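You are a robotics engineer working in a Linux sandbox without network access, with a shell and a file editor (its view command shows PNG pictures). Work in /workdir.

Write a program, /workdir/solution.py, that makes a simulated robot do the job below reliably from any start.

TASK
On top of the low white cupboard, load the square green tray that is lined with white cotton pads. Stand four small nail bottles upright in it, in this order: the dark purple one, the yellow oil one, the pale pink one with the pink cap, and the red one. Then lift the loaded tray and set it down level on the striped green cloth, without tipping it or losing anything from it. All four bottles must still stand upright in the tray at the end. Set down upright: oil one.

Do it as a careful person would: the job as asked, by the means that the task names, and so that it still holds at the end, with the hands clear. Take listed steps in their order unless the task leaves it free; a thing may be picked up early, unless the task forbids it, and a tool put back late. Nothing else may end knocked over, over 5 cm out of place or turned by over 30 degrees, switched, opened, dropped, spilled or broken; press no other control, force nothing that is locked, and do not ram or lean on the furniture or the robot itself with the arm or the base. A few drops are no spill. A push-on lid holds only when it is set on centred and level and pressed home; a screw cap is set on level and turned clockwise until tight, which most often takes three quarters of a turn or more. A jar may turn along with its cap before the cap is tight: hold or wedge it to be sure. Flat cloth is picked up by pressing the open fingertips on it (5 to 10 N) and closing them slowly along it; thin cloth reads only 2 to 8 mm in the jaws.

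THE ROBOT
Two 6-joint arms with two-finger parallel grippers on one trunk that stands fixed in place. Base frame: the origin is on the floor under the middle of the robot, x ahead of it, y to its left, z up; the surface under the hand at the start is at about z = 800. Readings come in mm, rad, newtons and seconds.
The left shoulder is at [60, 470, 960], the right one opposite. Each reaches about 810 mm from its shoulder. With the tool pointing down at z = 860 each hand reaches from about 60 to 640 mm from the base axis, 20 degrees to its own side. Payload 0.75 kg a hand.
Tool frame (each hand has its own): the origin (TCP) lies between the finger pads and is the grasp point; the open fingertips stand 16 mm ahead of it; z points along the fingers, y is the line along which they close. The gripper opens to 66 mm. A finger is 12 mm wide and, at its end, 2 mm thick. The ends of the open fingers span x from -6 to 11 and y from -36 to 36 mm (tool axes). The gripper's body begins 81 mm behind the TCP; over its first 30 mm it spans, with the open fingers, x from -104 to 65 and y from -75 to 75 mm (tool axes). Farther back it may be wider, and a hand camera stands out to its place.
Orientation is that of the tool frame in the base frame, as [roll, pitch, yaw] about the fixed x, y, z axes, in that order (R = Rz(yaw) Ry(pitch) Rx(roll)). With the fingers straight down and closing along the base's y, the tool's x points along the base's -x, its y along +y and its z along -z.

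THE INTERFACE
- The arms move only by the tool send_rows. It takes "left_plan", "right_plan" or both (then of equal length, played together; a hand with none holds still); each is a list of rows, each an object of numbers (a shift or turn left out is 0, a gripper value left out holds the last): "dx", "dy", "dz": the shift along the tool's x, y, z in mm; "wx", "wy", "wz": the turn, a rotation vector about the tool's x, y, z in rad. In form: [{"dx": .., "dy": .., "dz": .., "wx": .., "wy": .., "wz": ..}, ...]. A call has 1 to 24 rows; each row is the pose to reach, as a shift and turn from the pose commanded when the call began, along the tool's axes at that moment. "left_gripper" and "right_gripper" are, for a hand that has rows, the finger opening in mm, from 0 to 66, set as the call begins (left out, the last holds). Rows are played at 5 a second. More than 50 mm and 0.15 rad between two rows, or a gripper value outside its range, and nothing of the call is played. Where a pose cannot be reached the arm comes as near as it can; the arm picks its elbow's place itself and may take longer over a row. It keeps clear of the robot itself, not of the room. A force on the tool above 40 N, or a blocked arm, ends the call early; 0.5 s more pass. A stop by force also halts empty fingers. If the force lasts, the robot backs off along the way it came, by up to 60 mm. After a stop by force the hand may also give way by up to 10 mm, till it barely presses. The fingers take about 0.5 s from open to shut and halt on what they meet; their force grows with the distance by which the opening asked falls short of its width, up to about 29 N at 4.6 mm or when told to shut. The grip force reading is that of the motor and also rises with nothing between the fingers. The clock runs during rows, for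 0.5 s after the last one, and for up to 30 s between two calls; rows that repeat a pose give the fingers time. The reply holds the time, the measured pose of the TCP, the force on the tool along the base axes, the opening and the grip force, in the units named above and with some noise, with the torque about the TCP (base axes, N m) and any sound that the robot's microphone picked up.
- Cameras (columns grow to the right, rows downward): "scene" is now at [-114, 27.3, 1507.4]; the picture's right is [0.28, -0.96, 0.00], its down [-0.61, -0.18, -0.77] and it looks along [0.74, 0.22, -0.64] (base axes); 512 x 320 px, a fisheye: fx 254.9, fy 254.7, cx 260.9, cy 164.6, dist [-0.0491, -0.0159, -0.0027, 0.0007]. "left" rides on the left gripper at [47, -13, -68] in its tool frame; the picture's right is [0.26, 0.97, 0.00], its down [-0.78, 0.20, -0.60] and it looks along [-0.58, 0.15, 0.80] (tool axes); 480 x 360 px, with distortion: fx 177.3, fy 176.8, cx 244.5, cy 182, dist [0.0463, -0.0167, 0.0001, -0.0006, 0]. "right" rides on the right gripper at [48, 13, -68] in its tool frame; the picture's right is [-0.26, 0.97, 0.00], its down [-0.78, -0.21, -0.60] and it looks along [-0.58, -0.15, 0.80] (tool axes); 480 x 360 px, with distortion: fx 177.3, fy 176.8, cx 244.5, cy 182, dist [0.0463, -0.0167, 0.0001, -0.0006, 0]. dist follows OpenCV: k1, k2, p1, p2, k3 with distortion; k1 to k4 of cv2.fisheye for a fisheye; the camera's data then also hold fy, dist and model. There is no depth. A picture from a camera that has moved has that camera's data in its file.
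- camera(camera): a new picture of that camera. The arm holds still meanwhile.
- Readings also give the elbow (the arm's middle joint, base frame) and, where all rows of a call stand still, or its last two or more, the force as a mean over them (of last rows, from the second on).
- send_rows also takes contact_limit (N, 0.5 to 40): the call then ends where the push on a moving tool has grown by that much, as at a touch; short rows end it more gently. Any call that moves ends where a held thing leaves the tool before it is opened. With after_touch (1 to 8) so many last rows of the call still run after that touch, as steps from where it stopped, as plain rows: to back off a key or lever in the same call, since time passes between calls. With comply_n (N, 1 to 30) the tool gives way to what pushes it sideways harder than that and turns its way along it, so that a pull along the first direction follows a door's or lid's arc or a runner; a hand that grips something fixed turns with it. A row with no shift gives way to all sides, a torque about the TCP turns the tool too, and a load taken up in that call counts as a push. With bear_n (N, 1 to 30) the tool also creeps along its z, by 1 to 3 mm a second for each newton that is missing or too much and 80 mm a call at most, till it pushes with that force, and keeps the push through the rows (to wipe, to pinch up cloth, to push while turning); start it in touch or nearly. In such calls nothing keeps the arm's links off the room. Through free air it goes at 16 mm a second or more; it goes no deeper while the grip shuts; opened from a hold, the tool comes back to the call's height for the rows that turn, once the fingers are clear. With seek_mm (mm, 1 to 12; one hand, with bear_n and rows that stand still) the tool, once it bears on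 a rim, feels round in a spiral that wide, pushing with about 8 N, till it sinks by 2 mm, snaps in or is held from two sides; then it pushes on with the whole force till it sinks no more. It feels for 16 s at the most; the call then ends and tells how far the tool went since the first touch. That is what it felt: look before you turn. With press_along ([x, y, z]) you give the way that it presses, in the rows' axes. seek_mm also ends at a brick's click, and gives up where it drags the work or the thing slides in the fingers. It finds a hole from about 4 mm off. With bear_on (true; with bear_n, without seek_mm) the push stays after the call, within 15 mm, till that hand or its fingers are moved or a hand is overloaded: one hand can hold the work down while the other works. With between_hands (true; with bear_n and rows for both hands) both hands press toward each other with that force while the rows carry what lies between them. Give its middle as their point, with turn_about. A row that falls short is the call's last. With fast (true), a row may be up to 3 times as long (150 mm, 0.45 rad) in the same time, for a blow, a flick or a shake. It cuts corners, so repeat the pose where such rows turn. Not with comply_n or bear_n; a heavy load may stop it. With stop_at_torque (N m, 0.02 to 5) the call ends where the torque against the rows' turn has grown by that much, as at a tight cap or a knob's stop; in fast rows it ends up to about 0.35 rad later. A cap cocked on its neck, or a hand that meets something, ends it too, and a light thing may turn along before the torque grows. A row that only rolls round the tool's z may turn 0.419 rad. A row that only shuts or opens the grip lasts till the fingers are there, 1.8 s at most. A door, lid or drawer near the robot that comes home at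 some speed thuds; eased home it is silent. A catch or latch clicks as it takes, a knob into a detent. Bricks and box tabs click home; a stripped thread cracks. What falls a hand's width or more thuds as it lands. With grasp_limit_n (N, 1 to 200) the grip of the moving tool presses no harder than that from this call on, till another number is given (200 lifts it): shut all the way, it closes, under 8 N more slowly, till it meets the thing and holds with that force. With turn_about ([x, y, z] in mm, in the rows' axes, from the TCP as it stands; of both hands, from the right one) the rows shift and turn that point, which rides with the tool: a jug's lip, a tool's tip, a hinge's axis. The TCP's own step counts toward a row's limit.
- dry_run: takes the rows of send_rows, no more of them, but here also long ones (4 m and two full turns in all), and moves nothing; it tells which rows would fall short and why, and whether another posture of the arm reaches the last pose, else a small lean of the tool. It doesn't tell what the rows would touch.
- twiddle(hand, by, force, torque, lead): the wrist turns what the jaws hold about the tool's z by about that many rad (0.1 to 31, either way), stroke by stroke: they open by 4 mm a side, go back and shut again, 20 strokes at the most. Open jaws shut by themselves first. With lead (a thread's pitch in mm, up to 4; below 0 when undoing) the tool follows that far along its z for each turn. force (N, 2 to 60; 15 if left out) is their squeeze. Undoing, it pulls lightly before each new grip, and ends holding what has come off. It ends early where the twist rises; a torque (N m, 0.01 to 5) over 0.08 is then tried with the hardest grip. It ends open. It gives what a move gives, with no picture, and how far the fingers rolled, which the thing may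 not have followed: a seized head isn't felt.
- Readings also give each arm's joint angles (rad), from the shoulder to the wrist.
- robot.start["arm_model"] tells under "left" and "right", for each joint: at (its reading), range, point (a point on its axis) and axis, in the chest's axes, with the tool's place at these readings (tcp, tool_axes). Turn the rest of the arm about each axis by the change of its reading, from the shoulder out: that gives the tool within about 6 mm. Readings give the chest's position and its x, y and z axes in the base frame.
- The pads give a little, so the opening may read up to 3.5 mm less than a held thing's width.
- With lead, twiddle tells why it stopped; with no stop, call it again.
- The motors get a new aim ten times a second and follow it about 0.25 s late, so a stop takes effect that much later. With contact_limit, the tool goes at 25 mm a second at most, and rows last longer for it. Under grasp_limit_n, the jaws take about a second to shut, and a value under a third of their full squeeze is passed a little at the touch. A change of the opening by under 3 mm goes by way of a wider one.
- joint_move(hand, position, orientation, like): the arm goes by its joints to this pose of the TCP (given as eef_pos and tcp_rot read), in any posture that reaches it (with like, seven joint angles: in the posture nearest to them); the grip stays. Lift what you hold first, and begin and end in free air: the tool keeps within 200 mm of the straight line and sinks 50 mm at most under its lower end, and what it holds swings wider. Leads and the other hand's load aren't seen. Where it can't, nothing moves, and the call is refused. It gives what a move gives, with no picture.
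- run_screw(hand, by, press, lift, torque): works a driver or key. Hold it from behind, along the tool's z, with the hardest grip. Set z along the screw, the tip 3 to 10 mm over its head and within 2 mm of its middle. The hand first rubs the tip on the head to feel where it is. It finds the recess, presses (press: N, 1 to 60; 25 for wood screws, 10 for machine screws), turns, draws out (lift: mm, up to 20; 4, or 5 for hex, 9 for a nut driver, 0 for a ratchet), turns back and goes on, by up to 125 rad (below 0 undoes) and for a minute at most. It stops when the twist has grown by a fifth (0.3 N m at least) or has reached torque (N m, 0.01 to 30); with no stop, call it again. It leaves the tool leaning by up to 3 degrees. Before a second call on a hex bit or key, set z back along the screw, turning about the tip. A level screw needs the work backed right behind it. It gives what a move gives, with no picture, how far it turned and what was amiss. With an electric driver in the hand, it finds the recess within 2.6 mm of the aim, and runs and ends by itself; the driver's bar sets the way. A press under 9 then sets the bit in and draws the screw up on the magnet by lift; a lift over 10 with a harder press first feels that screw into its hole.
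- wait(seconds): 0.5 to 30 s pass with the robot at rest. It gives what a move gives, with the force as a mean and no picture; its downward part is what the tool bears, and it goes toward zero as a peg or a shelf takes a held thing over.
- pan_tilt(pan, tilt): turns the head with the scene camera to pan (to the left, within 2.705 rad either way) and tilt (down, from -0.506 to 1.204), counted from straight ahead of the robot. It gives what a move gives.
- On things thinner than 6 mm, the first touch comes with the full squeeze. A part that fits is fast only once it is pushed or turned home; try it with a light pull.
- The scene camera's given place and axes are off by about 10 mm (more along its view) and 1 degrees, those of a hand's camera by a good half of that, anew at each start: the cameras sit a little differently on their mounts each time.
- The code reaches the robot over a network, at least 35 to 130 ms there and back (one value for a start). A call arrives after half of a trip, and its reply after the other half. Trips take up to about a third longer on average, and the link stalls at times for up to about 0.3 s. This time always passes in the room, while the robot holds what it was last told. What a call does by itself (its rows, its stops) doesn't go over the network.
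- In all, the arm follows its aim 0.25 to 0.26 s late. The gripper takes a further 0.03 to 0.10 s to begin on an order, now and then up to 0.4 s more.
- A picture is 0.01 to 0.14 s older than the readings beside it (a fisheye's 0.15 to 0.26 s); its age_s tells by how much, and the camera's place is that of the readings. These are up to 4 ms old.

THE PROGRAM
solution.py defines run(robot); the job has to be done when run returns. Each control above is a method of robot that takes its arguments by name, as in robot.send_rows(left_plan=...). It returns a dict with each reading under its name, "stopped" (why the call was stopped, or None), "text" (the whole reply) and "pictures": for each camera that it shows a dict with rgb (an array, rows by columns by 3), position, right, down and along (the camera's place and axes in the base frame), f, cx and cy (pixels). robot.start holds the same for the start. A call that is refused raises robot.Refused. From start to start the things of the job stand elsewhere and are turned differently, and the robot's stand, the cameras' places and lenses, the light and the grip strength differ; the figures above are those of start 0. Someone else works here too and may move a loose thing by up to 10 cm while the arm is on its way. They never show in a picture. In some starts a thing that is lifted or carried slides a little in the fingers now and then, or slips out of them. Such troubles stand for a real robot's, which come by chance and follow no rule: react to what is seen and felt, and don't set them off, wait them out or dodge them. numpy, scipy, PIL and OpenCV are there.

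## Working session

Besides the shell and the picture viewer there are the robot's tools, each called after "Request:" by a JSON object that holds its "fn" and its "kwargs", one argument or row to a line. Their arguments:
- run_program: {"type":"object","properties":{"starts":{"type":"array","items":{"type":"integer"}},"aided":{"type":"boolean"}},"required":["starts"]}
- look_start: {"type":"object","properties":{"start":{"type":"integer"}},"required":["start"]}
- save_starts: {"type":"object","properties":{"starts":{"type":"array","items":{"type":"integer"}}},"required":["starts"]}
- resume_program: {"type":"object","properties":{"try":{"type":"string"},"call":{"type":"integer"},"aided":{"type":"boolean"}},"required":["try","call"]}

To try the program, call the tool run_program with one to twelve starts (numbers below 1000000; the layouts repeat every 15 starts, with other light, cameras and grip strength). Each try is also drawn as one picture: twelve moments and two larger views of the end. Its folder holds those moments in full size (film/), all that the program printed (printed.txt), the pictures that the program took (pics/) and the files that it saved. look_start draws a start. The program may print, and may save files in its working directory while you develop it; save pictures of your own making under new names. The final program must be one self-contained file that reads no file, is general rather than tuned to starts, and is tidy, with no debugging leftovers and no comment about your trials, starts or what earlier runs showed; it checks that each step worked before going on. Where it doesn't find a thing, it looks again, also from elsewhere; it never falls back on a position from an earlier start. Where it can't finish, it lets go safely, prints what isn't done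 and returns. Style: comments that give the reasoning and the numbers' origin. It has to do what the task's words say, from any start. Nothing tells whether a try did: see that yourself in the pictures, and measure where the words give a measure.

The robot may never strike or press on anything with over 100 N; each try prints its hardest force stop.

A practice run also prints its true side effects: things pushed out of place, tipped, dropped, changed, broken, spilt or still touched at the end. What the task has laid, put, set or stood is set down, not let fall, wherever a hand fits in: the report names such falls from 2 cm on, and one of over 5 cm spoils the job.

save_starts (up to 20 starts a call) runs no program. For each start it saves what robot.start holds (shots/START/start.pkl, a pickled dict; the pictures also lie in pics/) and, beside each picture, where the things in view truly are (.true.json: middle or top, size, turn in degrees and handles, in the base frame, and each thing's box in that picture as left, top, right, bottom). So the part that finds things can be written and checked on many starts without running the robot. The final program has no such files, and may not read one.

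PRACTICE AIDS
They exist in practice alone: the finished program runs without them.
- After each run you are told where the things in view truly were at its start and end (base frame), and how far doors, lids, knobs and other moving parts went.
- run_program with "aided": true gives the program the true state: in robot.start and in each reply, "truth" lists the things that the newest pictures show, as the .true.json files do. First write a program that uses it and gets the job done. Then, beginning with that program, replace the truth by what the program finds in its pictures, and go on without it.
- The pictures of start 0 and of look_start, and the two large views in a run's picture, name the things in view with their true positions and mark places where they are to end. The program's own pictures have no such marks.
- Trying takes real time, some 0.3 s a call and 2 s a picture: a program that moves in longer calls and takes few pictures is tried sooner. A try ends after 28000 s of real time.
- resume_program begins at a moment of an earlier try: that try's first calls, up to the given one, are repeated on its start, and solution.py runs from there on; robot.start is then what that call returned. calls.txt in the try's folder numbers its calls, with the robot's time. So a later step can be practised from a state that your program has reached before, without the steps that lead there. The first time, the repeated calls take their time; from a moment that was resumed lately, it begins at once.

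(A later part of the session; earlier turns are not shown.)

View /workdir/runs/017_start15/film.png

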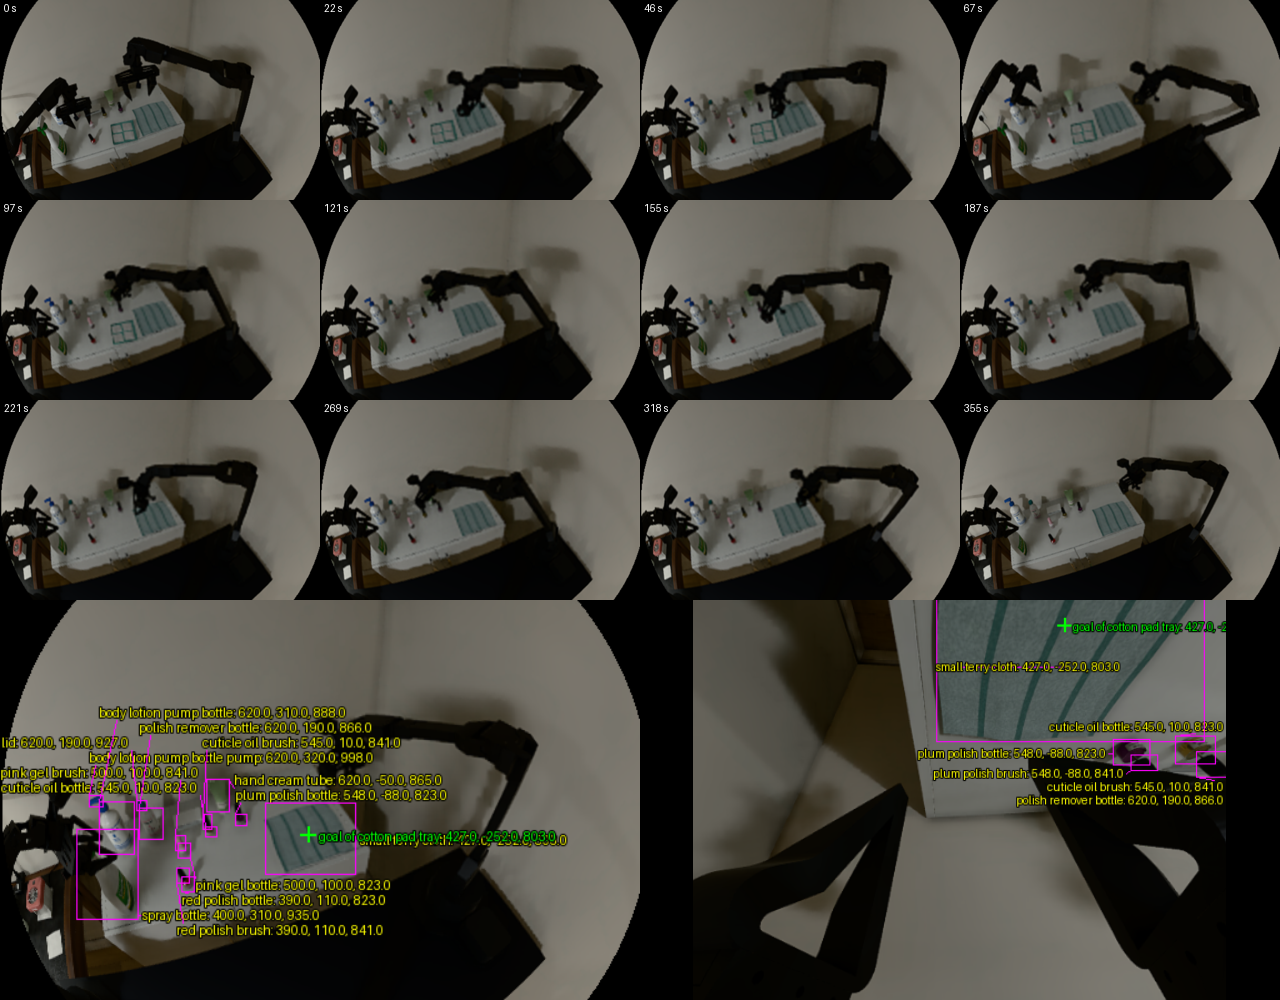

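```bash
cd /workdir; wc -l dev/*.py
```

```text
    21 dev/an1.py
    18 dev/an10.py
    21 dev/an11.py
    15 dev/an12.py
     8 dev/an13.py
    14 dev/an14.py
    21 dev/an15.py
    11 dev/an16.py
    13 dev/an17.py
    25 dev/an18.py
    28 dev/an2.py
    58 dev/an3.py
    10 dev/an4.py
    27 dev/an5.py
    20 dev/an6.py
    20 dev/an7.py
    14 dev/an8.py
    15 dev/an9.py
    48 dev/base.py
     8 dev/calls.py
     8 dev/edit.py
    27 dev/events.py
    75 dev/exp1.py
    26 dev/exp2.py
    12 dev/exp3.py
    21 dev/lags.py
    24 dev/mkviews.py
    69 dev/p1_geom.py
   189 dev/p2_arm.py
   321 dev/p3_view.py
   191 dev/p4_find.py
   198 dev/p5_plan.py
   583 dev/p6_job.py
    11 dev/plot.py
    21 dev/replay.py
     9 dev/showrun.py
    17 dev/spy.py
    56 dev/tracer.py
    77 dev/vis.py
  2350 total
```

```bash
cd /workdir/dev; cat p1_geom.py p2_arm.py
```

```text
from itertools import islice, permutations, product

import cv2
import numpy as np
from scipy.ndimage import gaussian_filter1d, map_coordinates
from scipy.optimize import least_squares
from scipy.spatial.transform import Rotation

UP = np.array([0.0, 0.0, 1.0])


def unit(v):
    v = np.asarray(v, float)
    return v / (np.linalg.norm(v, axis=-1, keepdims=True) + 1e-12)


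def turn(w):
    """Rotation matrix of a rotation vector."""
    return cv2.Rodrigues(np.asarray(w, float).reshape(3))[0]


def turn_of(R):
    return Rotation.from_matrix(R).as_rotvec()


def yawed(a):
    return turn(a * UP)


def wrap(a, period=2 * np.pi):
    return (a + period / 2) % period - period / 2


def heading(a):
    return np.array([np.cos(a), np.sin(a), 0.0])


def bearing(v):
    return float(np.arctan2(v[1], v[0]))


def pointing(azimuth, lean):
    """Tool axes: fingers down, their tips swung by lean towards azimuth, closing level."""
    return yawed(azimuth) @ turn([0, -lean, 0]) @ np.diag([-1.0, 1.0, -1.0])


def levelling(a, b):
    """The least turn that takes the direction a to b."""
    w = np.cross(a, b)
    return turn(unit(w) * np.arctan2(np.linalg.norm(w), a @ b))


def eased(length, step):
    """Fractions of a way that start and end gently, at most step apart."""
    n = int(np.ceil(length / step * np.pi / 2 + 1e-6))
    return (1 - np.cos(np.pi * np.arange(1, n + 1) / n)) / 2


def robust_fit(misses, x, spread, scale):
    """Least squares with Cauchy's loss on misses(x) (pixels), which lets wrong edges go, and x held near 0 by spread."""
    for _ in range(8):
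        r = misses(x)
        J = np.stack([(misses(x + 1e-3 * d) - r) / 1e-3 for d in np.diag(spread)], 1)
        w = 1 / (1 + (r / scale) ** 2)
        step = np.linalg.solve(J.T @ (J * w[:, None]) + np.eye(len(x)), -J.T @ (w * r) - x / spread)
        x = x + step * spread
        if np.abs(J @ step).max() < 0.02:
            break
    return x
from p1_geom import *
#--
JOINTS = [0, 1, 3, 4, 5, 6]     # the third of the seven readings is no joint


LAG = np.radians([[0, 0, 0.1, 0], [-0.7, -0.25, 1.1, 0.12], [0.05, 0, 0.35, 0], [0, 0, 0.2, 0], [-0.15, 0, 0.2, 0], [0, 0, 0.25, 0]])
LAG_SPREAD = np.radians(np.outer([0.05, 0.3, 0.2, 0.15, 0.15, 0.15], [1, 0.4, 0.8, 0.25]))
LAG_NOISE = np.radians(0.22)


class Mishap(Exception):
    """A step didn't work; it may be tried again."""


class Chain:
    """An arm's kinematics from robot.start['arm_model']."""

    def __init__(self, model, chest, axes):
        self.at = np.array(model['at'])[JOINTS]
        self.range = np.array(model['range'])[JOINTS]
        self.axes = unit(np.array(model['axis'])[JOINTS] @ axes)
        self.points = np.array(model['point'])[JOINTS] @ axes + chest
        self.tcp = np.array(model['tcp']) @ axes + chest
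        self.tool = Rotation.from_matrix((np.array(model['tool_axes']) @ axes).T).as_matrix()
        self.shoulder = self.points[1]
        self.hand_length = np.linalg.norm(self.tcp - self.points[4])
        self.full_reach = np.linalg.norm(self.points[2] - self.points[1]) + np.linalg.norm(self.points[4] - self.points[2])

    def frames(self, q):
        """The TCP's place and axes, and each joint's axis and point."""
        R, t = np.eye(3), np.zeros(3)
        axes, points = np.empty((6, 3)), np.empty((6, 3))
        for j in range(6):
            axes[j], points[j] = R @ self.axes[j], R @ self.points[j] + t
            R = R @ turn(self.axes[j] * (q[j] - self.at[j]))
            t = points[j] - R @ self.points[j]
        return R @ self.tcp + t, R @ self.tool, axes, points

    def pose(self, q):
        return self.frames(q)[:2]

    def jacobian(self, q):
        p, _, axes, points = self.frames(q)
        return np.vstack([np.cross(axes, p - points).T, axes.T])

    def solve(self, p, R, q):
        """Joint angles near q for this pose, or None."""
        q = np.array(q, float)
        for _ in range(60):
            now, axes_now, axes, points = self.frames(q)
            miss = np.r_[p - now, 200 * turn_of(R @ axes_now.T)]
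            if miss @ miss < 1e-4:
                return q
            J = np.vstack([np.cross(axes, now - points).T, 200 * axes.T])
            step = J.T @ np.linalg.solve(J @ J.T + 9 * np.eye(6), miss)
            q = np.clip(q + step * min(1.0, 0.3 / (np.abs(step).max() + 1e-12)), *self.range.T)
        return None

    def slack(self, p, R):
        """How far (mm) the wrist is from the stretched arm's."""
        return self.full_reach - np.linalg.norm(p - self.hand_length * R[:, 2] - self.shoulder)


class Arm:
    def __init__(self, robot, side):
        start = robot.start
        self.robot, self.side = robot, side
        self.chain = Chain(start['arm_model'][side], np.array(start['chest position']), np.array(start['chest axes']))
        self.q = self.chain.at.copy()
        self.offset = np.zeros(6)
        self.take(start)
        self.aim = self.q.copy()
        self.lag, self.lag_doubt = LAG.copy(), LAG_SPREAD[:, :, None] ** 2 * np.eye(4)

    def take(self, reply):
        s = self.side
        self.read_p = np.array(reply[s + '_eef_pos'], float)
        self.read_R = Rotation.from_euler('xyz', reply[s + '_tcp_rot']).as_matrix()
        joints = np.array(reply[s + '_joint angles'])[JOINTS]
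        q = self.chain.solve(self.read_p, self.read_R, joints)
        self.q = joints if q is None else q
        self.width = reply[s + '_grip_width']
        self.force = np.array(reply[s + '_force'])
        self.moment = np.array(reply[s + '_moment'])
        self.reply = reply

    def pose(self):
        return self.chain.pose(self.q + self.offset)

    def play(self, aims, grip=None, **options):
        p0, R0 = self.chain.pose(self.aim)
        rows = []
        for q in aims:
            p, R = self.chain.pose(q)
            rows.append(dict(zip(('dx', 'dy', 'dz', 'wx', 'wy', 'wz'), map(float, np.r_[R0.T @ (p - p0), turn_of(R0.T @ R)]))))
        if grip is not None:
            options[self.side + '_gripper'] = float(grip)
        reply = self.robot.send_rows(**{self.side + '_plan': rows}, **options)
        self.take(reply)
        self.aim = self.q.copy() if reply['stopped'] else np.array(aims[-1])
        return reply

    def posture(self, p, R):
        """The joint angles for this pose with the wrist bent downward and no joint at its end, or None."""
        if self.chain.slack(p, R) < 8:
            return None
        azimuth = bearing(p - self.chain.hand_length * R[:, 2] - self.chain.shoulder)
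        q = self.chain.solve(p, R, [azimuth, 0.3, 1.3, 0, 1.3, wrap(azimuth - bearing(np.cross(R[:, 1], UP)))])
        return q if q is not None and np.abs(q[:, None] - self.chain.range).min() > 0.1 and q[4] > 0.2 and abs(q[3]) < 1.7 else None

    def sweep(self, p, R, step):
        """Poses on the way there with all joints turning evenly, which twists none past its end; the height changes evenly too."""
        start, end = self.q + self.offset, self.posture(p, R)
        if end is None:
            raise Mishap('the %s arm cannot reach %s' % (self.side, np.round(p)))
        rates = np.array([self.chain.jacobian(start + t * (end - start)) @ (end - start) for t in (0, 0.5, 1)])
        length = max(np.linalg.norm(rates[:, :3], axis=1).max(), 280 * np.linalg.norm(rates[:, 3:], axis=1).max())
        poses, z = [], self.pose()[0][2]
        for t in eased(length, step):
            place, axes = self.chain.pose(start + t * (end - start))
            poses.append((np.r_[place[:2], z + t * (p[2] - z)], axes))
        return poses

    def line(self, p, R, step):
        """Poses on the straight way there, at most step mm (and a like turn) apart."""
        p0, R0 = self.pose()
        w = turn_of(R @ R0.T)
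        return [(p0 + (p - p0) * t, turn(w * t) @ R0) for t in eased(max(np.linalg.norm(p - p0), 280 * np.linalg.norm(w)), step)]

    def joints(self, poses):
        q, out = self.q + self.offset, []
        for p, R in poses:
            q = self.chain.solve(p, R, q)
            if q is None:
                raise Mishap('the %s arm cannot reach %s' % (self.side, np.round(p)))
            out.append(q - self.offset)
        return out

    def lag_terms(self, q, way):
        wrist = self.chain.frames(q)[3][4]
        out = np.full(6, (np.linalg.norm((wrist - self.chain.shoulder)[:2]) - 500) / 100)
        return np.stack([np.ones(6), out, way, way * out], 1)

    def lead(self, q, way):
        return (self.lag * self.lag_terms(q, way)).sum(1)

    def learn(self, q, way, lag, joints):
        terms = self.lag_terms(q, way)
        for j in joints:
            gain = self.lag_doubt[j] @ terms[j]
            gain /= terms[j] @ gain + LAG_NOISE ** 2
            self.lag[j] += gain * np.clip(lag[j] - self.lag[j] @ terms[j], -0.015, 0.015)
            self.lag_doubt[j] -= np.outer(gain, terms[j] @ self.lag_doubt[j])

    def follow(self, poses, grip=None, free=True, again=None, **options):
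        path = self.joints(poses)
        aims, before, first = [], self.q, self.q
        way = np.zeros(6)
        for q in path:
            way = np.where(np.abs(q - before) > np.radians(0.03), np.sign(q - before), way)
            if not aims:
                aims.append(before + self.lead(before, 0.85 * way))
            aims.append(q + self.lead(q, way))
            before = q
        if again is not None:
            aims[-1] += 0.8 * again * (again * way > 0)
        last = aims[-1]
        aims += [last, last, path[-1] + self.lead(path[-1], 0 * way)]
        while aims:
            part, aims = aims[:24], aims[24:]
            if self.play(part, grip, **options)['stopped']:
                raise Mishap('the %s arm was stopped: %s' % (self.side, self.reply['stopped']))
            grip = None
        if free:
            self.learn(self.q, way, last - self.q, np.flatnonzero((self.q - first) * way > np.radians(0.15)))
        short = last - self.q - self.lead(self.q, way)
        return short * (short * way > 0)

    def move(self, p, R=None, step=30.0, within=None, grip=None, free=True, way=None, **options):
        p = np.asarray(p, float)
        R = self.pose()[1] if R is None else R
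        short = self.follow(way or self.line(p, R, step), grip, free, **options)
        for _ in range(3):
            if within is None or np.linalg.norm(self.pose()[0] - p) < within:
                break
            short = self.follow(self.line(p, R, step), None, free, short, **options)

    def hold(self, rows=2, grip=None, **options):
        return self.play([self.aim] * rows, grip, **options)
```

```bash
cd /workdir/dev; cat p3_view.py p4_find.py
```

```text
from p2_arm import *
#--
TRAY_HALF, TRAY_HIGH = 65.0, 12.0
FINGER = np.array([[15.6, 16.2, -15.0], [10.4, 0.0, 16.0], [0.0, 0.0, 16.0], [-14.5, 3.9, -25.0]])
FINGER_HULL = np.array([[x, y, z] for z, xs, ys in [(16, (0, 10.4), (0, 2)), (-15, (-12, 16.5), (3, 17.5)), (-27, (-18, 18), (4, 22)),
                                                    (-42, (-26, 27), (5, 27)), (-55, (-25, 27), (6, 30)), (-70, (-21, 21), (7, 29))]
                        for x in xs for y in ys], float).reshape(-1, 4, 3)
SIDES = np.array([[1.0, 0, 0], [0, 1.0, 0], [-1.0, 0, 0], [0, -1.0, 0]])


def sample(image, uv):
    if image.ndim == 3:
        return np.stack([sample(image[..., k], uv) for k in range(3)], -1)
    return map_coordinates(image, [uv[..., 1], uv[..., 0]], order=1, mode='nearest')


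def fingers(points, width):
    """Points of one finger, placed on both at this opening."""
    one = points + [0, width / 2, 0]
    return one, one * [1, -1, 1]


class View:
    def __init__(self, picture, hand=None):
        self.picture, self.hand = picture, hand
        rgb = picture['rgb'].astype(np.float32)
        self.size = np.array(rgb.shape[1::-1])
        soft = cv2.GaussianBlur(rgb, (0, 0), 2)[::3, ::3].reshape(-1, 3)
        light = soft.mean(1)
        bright = light >= np.percentile(light, 65)
        tint = soft[bright] / (light[bright, None] + 1e-3)
        white = np.median(tint, 0)
        for _ in range(3):
            near = np.linalg.norm(tint - white, axis=1) < 0.05
            white = np.median(tint[near], 0) if near.sum() > 20 else white
        self.rgb = (rgb / (white * np.median(light[bright]) + 1e-3)).astype(np.float32)
        self.light = cv2.GaussianBlur(self.rgb.mean(2), (0, 0), 0.7)
        r, g, b = np.moveaxis(cv2.GaussianBlur(self.rgb, (0, 0), 0.6), -1, 0)
        self.black = np.clip(1 - np.maximum(r, g) / 0.7, 0, 1)
        self.pink = np.clip(np.minimum(r - g, 0.28 + 2 * (b - g)) / (r + g + 0.2), 0, 0.2) / 0.16 * np.clip(4 * g / (r + 0.01) - 1, 0, 1)
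        self.given = (np.array(picture['position'], float),
                      Rotation.from_matrix(np.c_[picture['right'], picture['down'], picture['along']]).as_matrix())
        if hand:
            self.width = hand.width
            R = self.given[1] @ hand.mount_R.T
            q = hand.chain.solve(self.given[0] - R @ hand.mount_p, R, hand.q)
            self.q = hand.q.copy() if q is None else q
        self.update()

    def update(self):
        """Takes the camera's place, and the part of the picture that the fingers leave free, from the calibration."""
        self.free = np.ones(self.light.shape, np.uint8)
        if not self.hand:
            self.place, self.axes = self.given
            return
        self.place, self.axes = self.hand.camera(self.q)
        p, R = self.hand.camera_on_tool()
        for finger in fingers(FINGER_HULL, self.width):
            uv = np.clip(self.lens((finger - p) @ R), -3000, 3000).astype(np.int32)
            for k in range(len(uv) - 1):
                cv2.fillConvexPoly(self.free, cv2.convexHull(uv[k:k + 2].reshape(-1, 2)), 0)
        self.free = cv2.erode(self.free, np.ones((5, 5), np.uint8))

    def lens(self, points):
        """Pixels of points given in the camera's axes."""
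        c, d = self.picture, self.picture['dist']
        xy = points[..., :2] / np.maximum(points[..., 2:], 1.0)
        x, y = xy[..., 0], xy[..., 1]
        r2 = x * x + y * y
        if c['model'] == 'fisheye':
            r = np.sqrt(r2) + 1e-9
            t2 = np.arctan(r) ** 2
            k = np.sqrt(t2) * (1 + t2 * (d[0] + t2 * (d[1] + t2 * (d[2] + t2 * d[3])))) / r
            u, v = x * k, y * k
        else:
            r2 = np.minimum(r2, 3.2)        # the picture's corners; beyond them the polynomial folds back
            k = 1 + r2 * (d[0] + r2 * (d[1] + r2 * d[4]))
            u = x * k + 2 * d[2] * x * y + d[3] * (r2 + 2 * x * x)
            v = y * k + 2 * d[3] * x * y + d[2] * (r2 + 2 * y * y)
        return np.stack([c['f'] * u + c['cx'], c['fy'] * v + c['cy']], -1)

    def pixels(self, points):
        return self.lens((points - self.place) @ self.axes)

    def shows(self, uv):
        inside = ((uv > 2) & (uv < self.size - 3)).all(-1)
        i = np.clip(np.round(uv), 0, self.size - 1).astype(int)
        return inside & (self.free[i[..., 1], i[..., 0]] > 0)

    def behind(self, points, bottles):
        """Which points the bottles hide."""
        sight = points[:, None] + np.arange(3, 150, 5.0)[:, None] * unit(self.place - points)[:, None]
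        return np.any([b.distance(sight).min(1) < 3 for b in bottles] + [np.zeros(len(points), bool)], 0)

    def teal(self, ground):
        return cv2.GaussianBlur(self.rgb[..., 1] - ground * self.rgb[..., 0], (0, 0), 0.6)

    def edges(self, image, uv, normal, span, rate):
        """Seeks, within span pixels along each normal, the best place where image falls.
        rate(before, fall, after) scores the places. Gives the pixels found and their scores."""
        s = np.arange(-span - 3, span + 3.01, 0.25)
        along = normal[:, ::-1] * [1, -1]
        line = uv[:, None] + s[:, None] * normal[:, None]
        profile = np.mean([sample(image, line + k * along[:, None]) for k in (-1, 0, 1)], 0)
        fall = -4 * gaussian_filter1d(profile, 2, axis=1, order=1)
        peak = (np.abs(s) <= span) & (fall >= np.roll(fall, 1, 1)) & (fall >= np.roll(fall, -1, 1))
        score = np.where(peak, rate(np.roll(profile, 10, 1), fall, np.roll(profile, -10, 1)), -1)
        row, i = np.arange(len(uv)), np.clip(score.argmax(1), 1, len(s) - 2)
        a, b, c = fall[row, i - 1], fall[row, i], fall[row, i + 1]
        at = s[i] + 0.25 * np.clip((a - c) / (2 * (a - 2 * b + c) - 1e-9), -1, 1)
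        return uv + at[:, None] * normal, score[row, i]


def normals(uv, ahead):
    """Unit vectors across the picture's lines from uv to ahead."""
    t = unit(ahead - uv)
    return np.stack([t[..., 1], -t[..., 0]], -1)


class Hand(Arm):
    def __init__(self, robot, side):
        super().__init__(robot, side)
        picture = robot.start['pictures'][side]
        self.mount_p = self.read_R.T @ (picture['position'] - self.read_p)
        self.mount_R = self.read_R.T @ Rotation.from_matrix(
            np.c_[picture['right'], picture['down'], picture['along']]).as_matrix()
        self.mount = np.zeros(6)
        self.mount_seen = None

    def camera_on_tool(self, mount=None):
        mount = self.mount if mount is None else mount
        return self.mount_p + mount[:3], turn(mount[3:]) @ self.mount_R

    def camera(self, q, offset=None, mount=None):
        p, R = self.chain.pose(q + (self.offset if offset is None else offset))
        cp, cR = self.camera_on_tool(mount)
        return p + R @ cp, R @ cR

    def look(self):
        return View(self.robot.camera(camera=self.side)['pictures'][self.side], self)


MOUNT_SPREAD = np.array([7.0, 7.0, 7.0, 0.01, 0.01, 0.01])


def finger_outline(width):
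    points, tangents = [], []
    for sign, corners in zip((1, -1), fingers(FINGER, width)):
        for k, part in enumerate((np.linspace(0.1, 0.9, 14), np.linspace(0.3, 0.7, 5), np.linspace(0.1, 0.9, 14))):
            points.append(corners[k] + part[:, None] * (corners[k + 1] - corners[k]))
            tangents.append(np.tile(sign * unit(corners[k + 1] - corners[k]), (len(part), 1)))
    return np.vstack(points), np.vstack(tangents)


def fit_mount(hand, views):
    """Finds where the camera truly sits from the outline of the black fingertips. True if it did."""
    def seen(view, points, mount):
        p, R = hand.camera_on_tool(mount)
        return view.lens((points - p) @ R)

    def outward(view, points, tangents, mount):
        uv = seen(view, points, mount)
        return uv, -normals(uv, seen(view, points + 0.1 * tangents, mount))

    shifts = np.stack(np.meshgrid(*[np.arange(-21, 22, 2.0)] * 3), -1).reshape(-1, 1, 3)
    score = 0
    for view in views:
        points, tangents = (a[::2] for a in finger_outline(view.width))
        _, normal = outward(view, points, tangents, np.zeros(6))
        uv = seen(view, points - shifts, np.zeros(6))
        image = np.minimum(cv2.GaussianBlur(view.light, (0, 0), 2), 0.6)
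        score = score + (sample(image, uv + 3 * normal) - sample(image, uv - 3 * normal)).sum(1)
    mount = np.r_[shifts[score.argmax(), 0], 0, 0, 0]
    for span in (8, 4, 2):
        found = []
        for view in views:
            points, tangents = finger_outline(view.width)
            uv, normal = outward(view, points, tangents, mount)
            uv, score = view.edges(-view.light, uv, normal, span, lambda a, fall, b: fall * (a > -0.4))
            ok = score > 0.05
            found.append((view, points[ok], uv[ok], normal[ok]))

        def misses(x):
            return np.concatenate([((seen(v, p, x) - uv) * n).sum(1) for v, p, uv, n in found] + [0.5 * x / MOUNT_SPREAD])
        fit = least_squares(misses, mount, loss='soft_l1', f_scale=0.4, x_scale=MOUNT_SPREAD)
        mount = fit.x
    if (np.abs(fit.fun[:-6]) < 0.8).sum() < 0.6 * len(views) * len(finger_outline(0)[0]):
        return False
    hand.mount = mount
    # The edges' errors are alike along an edge: count them as one pixel each, though they scatter by a tenth.
    hand.mount_seen = mount, np.linalg.cholesky(fit.jac.T @ fit.jac).T
    return True


def tray_outline(eye):
    """Points on the tray's outline (tray frame), and their walls: a wall's foot where its outer face shows, else its top."""
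    s = np.linspace(-60, 60, 40)[:, None]
    points = [TRAY_HALF * n + s * np.cross(UP, n) + UP * (0 if eye @ n > TRAY_HALF else TRAY_HIGH) for n in SIDES]
    return np.vstack(points), np.repeat(np.arange(4), len(s))


class TrayFit:
    """The tray's pose (middle of its underside, axes), fitted to its outline in the views.
    spread: how far it may be shifted, and turned about pivot; ground: green over red of what lies round it."""

    def __init__(self, views, p, R, spans=(8, 4, 2.5), spread=(20, 20, 2, 0.01, 0.01, 0.1), pivot=None, ground=1.0, bottles=()):
        self.p, self.R, self.good, self.sure = p, R, False, False
        pivot, x = p if pivot is None else pivot, np.zeros(6)

        def pose(x):
            return pivot + x[:3] + turn(x[3:]) @ (p - pivot), turn(x[3:]) @ R

        def misses(x):
            p, R = pose(x)
            return np.concatenate([((v.pixels(p + points @ R.T) - uv) * n).sum(1) for v, points, uv, n in self.edges])
        for span in spans:
            self.edges, walls, expected = [], [], 0
            for view in views:
                points, wall = tray_outline(self.R.T @ (view.place - self.p))
                world = self.p + points @ self.R.T
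                uv = view.pixels(world)
                normal = normals(uv, view.pixels(world + np.cross(UP, SIDES[wall]) @ self.R.T))
                normal *= np.sign(((view.pixels(world + SIDES[wall] @ self.R.T) - uv) * normal).sum(1))[:, None]
                # The robot is black: where the picture is, it hides the tray.
                shown = view.shows(uv) & ~view.behind(world, bottles) & (sample(view.light, uv + 3 * normal) > 0.2)
                uv, score = view.edges(view.teal(ground), uv, normal, span, lambda a, fall, b: fall - 0.3 * np.abs(b))
                ok = shown & (score > 0.012) & view.shows(uv) & (sample(view.light, uv + 3 * normal) > 0.2)
                self.edges.append((view, points[ok], uv[ok], normal[ok]))
                walls, expected = np.r_[walls, wall[ok]], expected + shown.sum()
            if len(walls) < 12:
                return
            x = robust_fit(misses, x, np.array(spread, float), span / 6)
            self.p, self.R = pose(x)
        close = np.abs(misses(x)) < 1.0
        parts = np.split(close, np.cumsum([len(e[1]) for e in self.edges]))
        self.edges = [(e[0], *(a[ok] for a in e[1:])) for e, ok in zip(self.edges, parts)]
        self.counts, self.expected = np.bincount(walls[close].astype(int), minlength=4), expected
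        self.good = min(self.counts[::2].sum(), self.counts[1::2].sum()) >= 10 and close.sum() >= 0.5 * expected
        self.sure = self.good and np.sort(self.counts)[1] >= 8 and close.sum() >= 0.6 * expected


MAP_X, MAP_Y = np.arange(150, 760, 3.0), np.arange(-600, 400, 3.0)


def from_above(views, z, value):
    """Maps value(rgb) on the level z. Gives the map and where any view shows it."""
    grid = np.stack(np.meshgrid(MAP_X, MAP_Y, [z], indexing='ij'), -1)[:, :, 0]
    total, weight = 0, 0
    for view in views:
        uv = view.pixels(grid).astype(np.float32)
        rgb = cv2.remap(cv2.GaussianBlur(view.rgb, (0, 0), 0.8), uv[..., 0], uv[..., 1], cv2.INTER_LINEAR)
        away = np.linalg.norm(grid - view.place, axis=-1)
        w = view.shows(uv) * (view.place[2] - z) / away ** 3 * (away < 6 * (view.place[2] - z))
        total, weight = total + w * value(rgb), weight + w
    return (total / (weight + 1e-12)).astype(np.float32), (weight > 0).astype(np.float32)


def tealness(rgb):
    """How much greener than red; nothing where blue is lacking too, as in leaf green."""
    r, g, b = np.moveaxis(rgb, -1, 0)
    return np.clip(np.minimum(g - r, 1.5 * (b - r)) / (g + r + 0.15), 0, 0.2)


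def match(image, seen, pattern, half, least_seen):
    """The best place and turn of a square pattern(u, v) -> (value, weight) by correlation over the seen part."""
    s = np.arange(-int(half * 1.42 / 3), int(half * 1.42 / 3) + 1) * 3.0
    x, y = np.meshgrid(s, s, indexing='ij')
    best = (-1, None, None)
    for a in np.radians(np.arange(0, 90, 5)):
        value, weight = (np.float32(t) for t in pattern(np.abs(x * np.cos(a) + y * np.sin(a)), np.abs(y * np.cos(a) - x * np.sin(a))))
        weight /= weight.sum()

        def mean(picture, kernel):
            return cv2.filter2D(picture * seen, -1, kernel * weight, borderType=cv2.BORDER_CONSTANT)
        n = np.maximum(mean(1, 1), 1e-3)
        mi, mv = mean(image, 1) / n, mean(1, value) / n
        spread = (np.maximum(mean(image * image, 1) / n - mi * mi, 0) + 1e-4) * (np.maximum(mean(1, value * value) / n - mv * mv, 0) + 1e-3)
        score = (mean(image, value) / n - mi * mv) / np.sqrt(spread) * n ** 0.3 * (n > least_seen)
        i, j = np.unravel_index(score.argmax(), score.shape)
        if score[i, j] > best[0]:
            best = (score[i, j], np.array([MAP_X[i], MAP_Y[j], 0]), a)
    return best


def tray_pattern(u, v):
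    """A green frame and cross round four white pads, on a ground that isn't green."""
    far, near = np.maximum(u, v), np.minimum(u, v)
    return (far < 67) & ((far > 55) | (near < 5)), (far < 78) & ~((near > 4) & (near < 11) & (far < 55))


def seek_tray(views, table):
    score, p, a = match(*from_above(views, table + 6, tealness), tray_pattern, 78, 0.3)
    return (p + table * UP, yawed(a), score) if score > 0.35 else None


OFFSET_SPREAD = np.radians([1.5, 1.0, 1.0, 3.0, 1.2, 1.5])


def calibrate(hands, fits, table):
    """Finds the joints' offsets and the cameras' mounts under which the tray lies still and level in all the fits.
    Gives the tray's pose and the edges' mean miss in pixels."""
    start = [np.r_[h.offset, h.mount] for h in hands] + [fits[-1].p[:2], [table, bearing(fits[-1].R[:, 0])]]
    scale = np.r_[np.tile(np.r_[OFFSET_SPREAD, MOUNT_SPREAD], len(hands)), 5, 5, 5, 0.02]

    def misses(x):
        out = []
        for fit in fits:
            view, points, uv, normal = fit.edges[0]
            k = 12 * hands.index(view.hand)
            place, axes = view.hand.camera(view.q, x[k:k + 6], x[k + 6:k + 12])
            R = yawed(x[-1] + np.round((bearing(fit.R[:, 0]) - x[-1]) / (np.pi / 2)) * np.pi / 2)
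            seen = view.lens((points[::3] @ R.T + x[-4:-1] - place) @ axes)
            out.append(((seen - uv[::3]) * normal[::3]).sum(1))
        for k, hand in enumerate(hands):
            out += [x[12 * k:12 * k + 6] / OFFSET_SPREAD, hand.mount_seen[1] @ (x[12 * k + 6:12 * k + 12] - hand.mount_seen[0])]
        return np.concatenate(out + [[(x[-2] - table) / 4]])
    fit = least_squares(misses, np.concatenate(start), x_scale=scale, loss='soft_l1', f_scale=2.0, max_nfev=20)
    for k, hand in enumerate(hands):
        hand.offset, hand.mount = fit.x[12 * k:12 * k + 6], fit.x[12 * k + 6:12 * k + 12]
    ends = np.cumsum([len(f.edges[0][1][::3]) for f in fits])
    return (fit.x[-4:-1], yawed(fit.x[-1])), max(np.abs(part).mean() for part in np.split(fit.fun, ends)[:-1])
from p3_view import *
#--
BODY_RADIUS, BODY_HIGH, CAP_RADIUS, CAP_TOP = 15.0, 33.0, 9.5, 75.0
CAP_PROFILE = [35.5, 47.0, 73.3, CAP_TOP], [9.3, 9.35, 7.7, 6.8]
LIQUID_HUE = {'purple': 0.65, 'oil': -1.3, 'red': 0.0}
STANDING, FALLEN = (15, 15, 1.5, 0.01, 0.01, 0.01), (15, 15, 6, 0.12, 0.12, 0.2)


class Bottle:
    def __init__(self, kind, foot, axis=UP):
        self.kind, self.foot, self.axis = kind, np.asarray(foot, float), unit(axis)

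    def at(self, height):
        return self.foot + np.multiply.outer(height, self.axis)

    def tilt(self):
        return float(np.arccos(np.clip(self.axis[2], -1, 1)))

    def varied(self, shift, w):
        """Shifted, and turned about the middle of the cap."""
        axis = turn(w) @ self.axis
        return Bottle(self.kind, self.at(55.0) + shift - 55 * axis, axis)

    def placed(self, p, R):
        """The bottle, given in the frame p, R, in the base frame."""
        return Bottle(self.kind, p + R @ self.foot, R @ self.axis)

    def seen_from(self, p, R):
        return Bottle(self.kind, (self.foot - p) @ R, self.axis @ R)

    def points(self):
        rings = [r * heading(a) + h * UP for a in np.arange(12) * np.pi / 6
                 for r, h in ((BODY_RADIUS, 0), (BODY_RADIUS, BODY_HIGH), (CAP_RADIUS, 55), (CAP_RADIUS, CAP_TOP))]
        return self.foot + rings @ levelling(UP, self.axis).T

    def distance(self, points):
        """From each point to the bottle, taken as two cylinders; below 0 inside."""
        d = points - self.foot
        h = d @ self.axis
        r = np.sqrt(np.maximum((d * d).sum(-1) - h * h, 0))

        def cylinder(radius, high):
            a, b = r - radius, np.maximum(h - high, -h)
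            return np.hypot(np.maximum(a, 0), np.maximum(b, 0)) + np.minimum(np.maximum(a, b), 0)
        return np.minimum(cylinder(BODY_RADIUS, BODY_HIGH), cylinder(CAP_RADIUS, CAP_TOP))

    def outline(self, eye):
        """Points on the cap's outline as seen from eye, and the outward direction at each."""
        side = unit(np.cross(self.axis, eye - self.foot))
        near, high = np.cross(side, self.axis), (eye - self.foot) @ self.axis
        h = np.linspace(38, 71, 9)
        r = np.interp(h, *CAP_PROFILE)[:, None]
        points, outward = [self.at(h) + r * side, self.at(h) - r * side], [np.tile(side, (9, 1)), np.tile(-side, (9, 1))]
        a = np.linspace(-0.8, 0.8, 5)[:, None]
        for end, sign in ((0, -1), (-1, 1)):
            h, r = CAP_PROFILE[0][end], CAP_PROFILE[1][end]
            ring = np.sin(a) * side + np.cos(a) * near * (-sign if high > h else sign)
            points.append(self.at(h) + r * ring)
            sight = unit(points[-1] - eye)
            out = np.cross(np.cross(self.axis, ring), sight)
            outward.append(unit(out * np.sign(out @ self.axis)[:, None] * sign))
        return np.vstack(points), np.vstack(outward)

    def hue(self, views):
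        """The liquid's colour as an angle (red less green, blue less green), and its strength."""
        total, n = np.zeros(3), 0
        for view in views:
            side = unit(np.cross(self.axis, view.place - self.foot))
            near = np.cross(side, self.axis)
            ring = np.array([11 * (np.cos(a) * near + np.sin(a) * side) for a in (-1.1, -0.55, 0, 0.55, 1.1)])
            uv = view.pixels(self.at(np.array([21.0, 24.0, 27.0]))[:, None] + ring).reshape(-1, 2)
            uv = uv[view.shows(uv)]
            total, n = total + sample(view.rgb, uv).sum(0), n + len(uv)
        r, g, b = total / max(n, 1)
        return np.arctan2(b - g, r - g), np.hypot(b - g, r - g) / (r + g + b + 0.1)


def cap_image(view, kind):
    return view.pink if kind == 'pink' else view.black


def fit_cap(views, guess, spread=STANDING, axes=np.eye(3), reach=(6.0, 3.0, 1.5)):
    """Fits the cap's outline. spread: how far it may be shifted along, and turned about, the axes;
    reach: how far (mm) each round seeks its edges. Gives the bottle and the views that agree with it."""
    x, spread, bottle = np.zeros(6), np.array(spread, float), guess
    for mm in reach:
        found = []
        for view in views:
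            points, outward = bottle.outline(view.place)
            uv = view.pixels(points)
            step = view.pixels(points + outward) - uv
            scale, shown = np.median(np.linalg.norm(step, axis=1)), view.shows(uv)
            if shown.sum() < 10:
                continue
            uv, score = view.edges(cap_image(view, guess.kind), uv, unit(step), max(mm * scale, 1.5),
                                   lambda a, fall, b: fall * (a > 0.4) * (a - b > 0.15))
            found.append((view, shown & (score > 0.04), uv, unit(step), shown))
        if sum(f[1].sum() for f in found) < 8:
            return guess, []

        def misses(x):
            b = guess.varied(axes @ x[:3], axes @ x[3:])
            return [((v.pixels(b.outline(v.place)[0]) - uv) * n).sum(1)[ok] for v, ok, uv, n, _ in found]
        x = robust_fit(lambda x: np.concatenate(misses(x)), x, spread, mm / 2)
        bottle = guess.varied(axes @ x[:3], axes @ x[3:])
    agree = []
    for (view, ok, _, _, shown), miss in zip(found, misses(x)):
        close = np.zeros(len(ok), bool)
        close[ok] = np.abs(miss) < 1.3
        parts = np.add.reduceat([close, shown], [0, 9, 18, 23], axis=1, dtype=int)
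        if close.sum() >= 0.6 * shown.sum() and (parts[0, :2] >= np.minimum(parts[1, :2] // 2, 3)).all() and parts[0, 2:].max() >= 3:
            agree.append(view)
    return bottle, agree


def cap_scores(views, kind, feet, axis):
    """For each of feet: how much the views show a cap there, and none beside or over it."""
    total, count = 0, 0
    for view in views:
        middle = feet + 55 * axis
        sight = unit(view.place - middle)
        side = unit(np.cross(axis, sight))
        up = np.cross(sight, side)
        # Half the cap's length as seen: its ends are discs, which add to it when seen from above.
        half = 19.8 * (up @ axis)[..., None] * up + 8 * np.abs(sight @ axis)[..., None] * up
        image = cap_image(view, kind)

        def at(offset):
            uv = view.pixels(middle + offset).astype(np.float32)
            return cv2.remap(image, uv[..., 0], uv[..., 1], cv2.INTER_LINEAR), view.shows(uv)
        inside, shown = zip(*[at(o) for o in (half - 4 * up, 4 * up - half, 5 * side, -5 * side)])
        outside = [value * seen for value, seen in (at(o) for o in (half + 4 * up, -4 * up - half, 14 * side, -14 * side))]
        shown = np.all(shown, 0) * 250 / np.maximum(np.linalg.norm(middle - view.place, axis=-1), 250)
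        total = total + shown * np.clip((np.min(inside, 0) + np.mean(inside, 0)) / 2 - np.mean(outside, 0), 0, 1)
        count = count + shown
    return (total / (count + 0.5)).astype(np.float32)


def right_colour(bottle, views):
    hue, strength = bottle.hue(views)
    if bottle.kind == 'pink':
        return strength < 0.1
    return strength > 0.04 and min(LIQUID_HUE, key=lambda k: abs(wrap(hue - LIQUID_HUE[k]))) == bottle.kind \
        and abs(wrap(hue - LIQUID_HUE[bottle.kind])) < 0.7


def attitudes(kinds, step):
    return [(height, np.cos(up) * heading(a) + np.sin(up) * UP) for height, up in kinds for a in np.radians(np.arange(0, 360, step))]


UPRIGHT = [(0.0, UP)]
FLAT = attitudes([(BODY_RADIUS, 0.0)], 15)
PROPPED = attitudes([(16, 0.14), (15, 0.36), (27, -0.26)], 15) + attitudes([(7, 1.15)], 30)


def seek_bottle(views, kind, table, near=None, radius=40, ways=UPRIGHT, least=1):
    """Finds a bottle anywhere, or within radius of a place, that at least so many views agree on; else None."""
    if near is None:
        xs, ys = MAP_X, MAP_Y
    else:
        xs, ys = (c + np.arange(-radius, radius + 1, 3.0) for c in near[:2])
    grid = np.stack(np.meshgrid(xs, ys, [table], indexing='ij'), -1)[:, :, 0]
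    guesses = []
    for height, axis in ways:
        feet = grid + height * UP
        score = cap_scores(views, kind, feet, axis)
        peaks = (score == cv2.dilate(score, np.ones((7, 7), np.uint8))) & (score > 0.15)
        guesses += [(s, Bottle(kind, foot, axis)) for s, foot in zip(score[peaks], feet[peaks])]
    guesses = (g for _, g in sorted(guesses, key=lambda g: -g[0])[:60 * len(ways)] if right_colour(g, views))
    found = []
    for guess in islice(guesses, 6 if ways is UPRIGHT else 12):
        bottle, agree = fit_cap(views, guess, STANDING if ways is UPRIGHT else FALLEN)
        if len(agree) >= least and right_colour(bottle, agree):
            found.append((len(agree), bottle))
    return max(found, key=lambda f: f[0])[1] if found else None


CLOTH_HALF = 100.0


def cloth_pattern(u, v):
    far = np.maximum(u, v)
    return far < CLOTH_HALF, (far > CLOTH_HALF - 45) & (far < CLOTH_HALF + 15)


def seek_cloth(views, table, tray):
    image, seen = from_above(views, table + 3, lambda rgb: np.minimum(tealness(rgb), 0.05) * 4)
    grid = np.stack(np.meshgrid(MAP_X, MAP_Y, [0], indexing='ij'), -1)[:, :, 0]
    seen *= np.abs((grid - tray[0]) @ tray[1])[..., :2].max(-1) > TRAY_HALF + 6
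    score, p, a = match(image, seen, cloth_pattern, CLOTH_HALF + 15, 0.4)
    return (p + table * UP, yawed(a), score) if score > 0.5 else None
```

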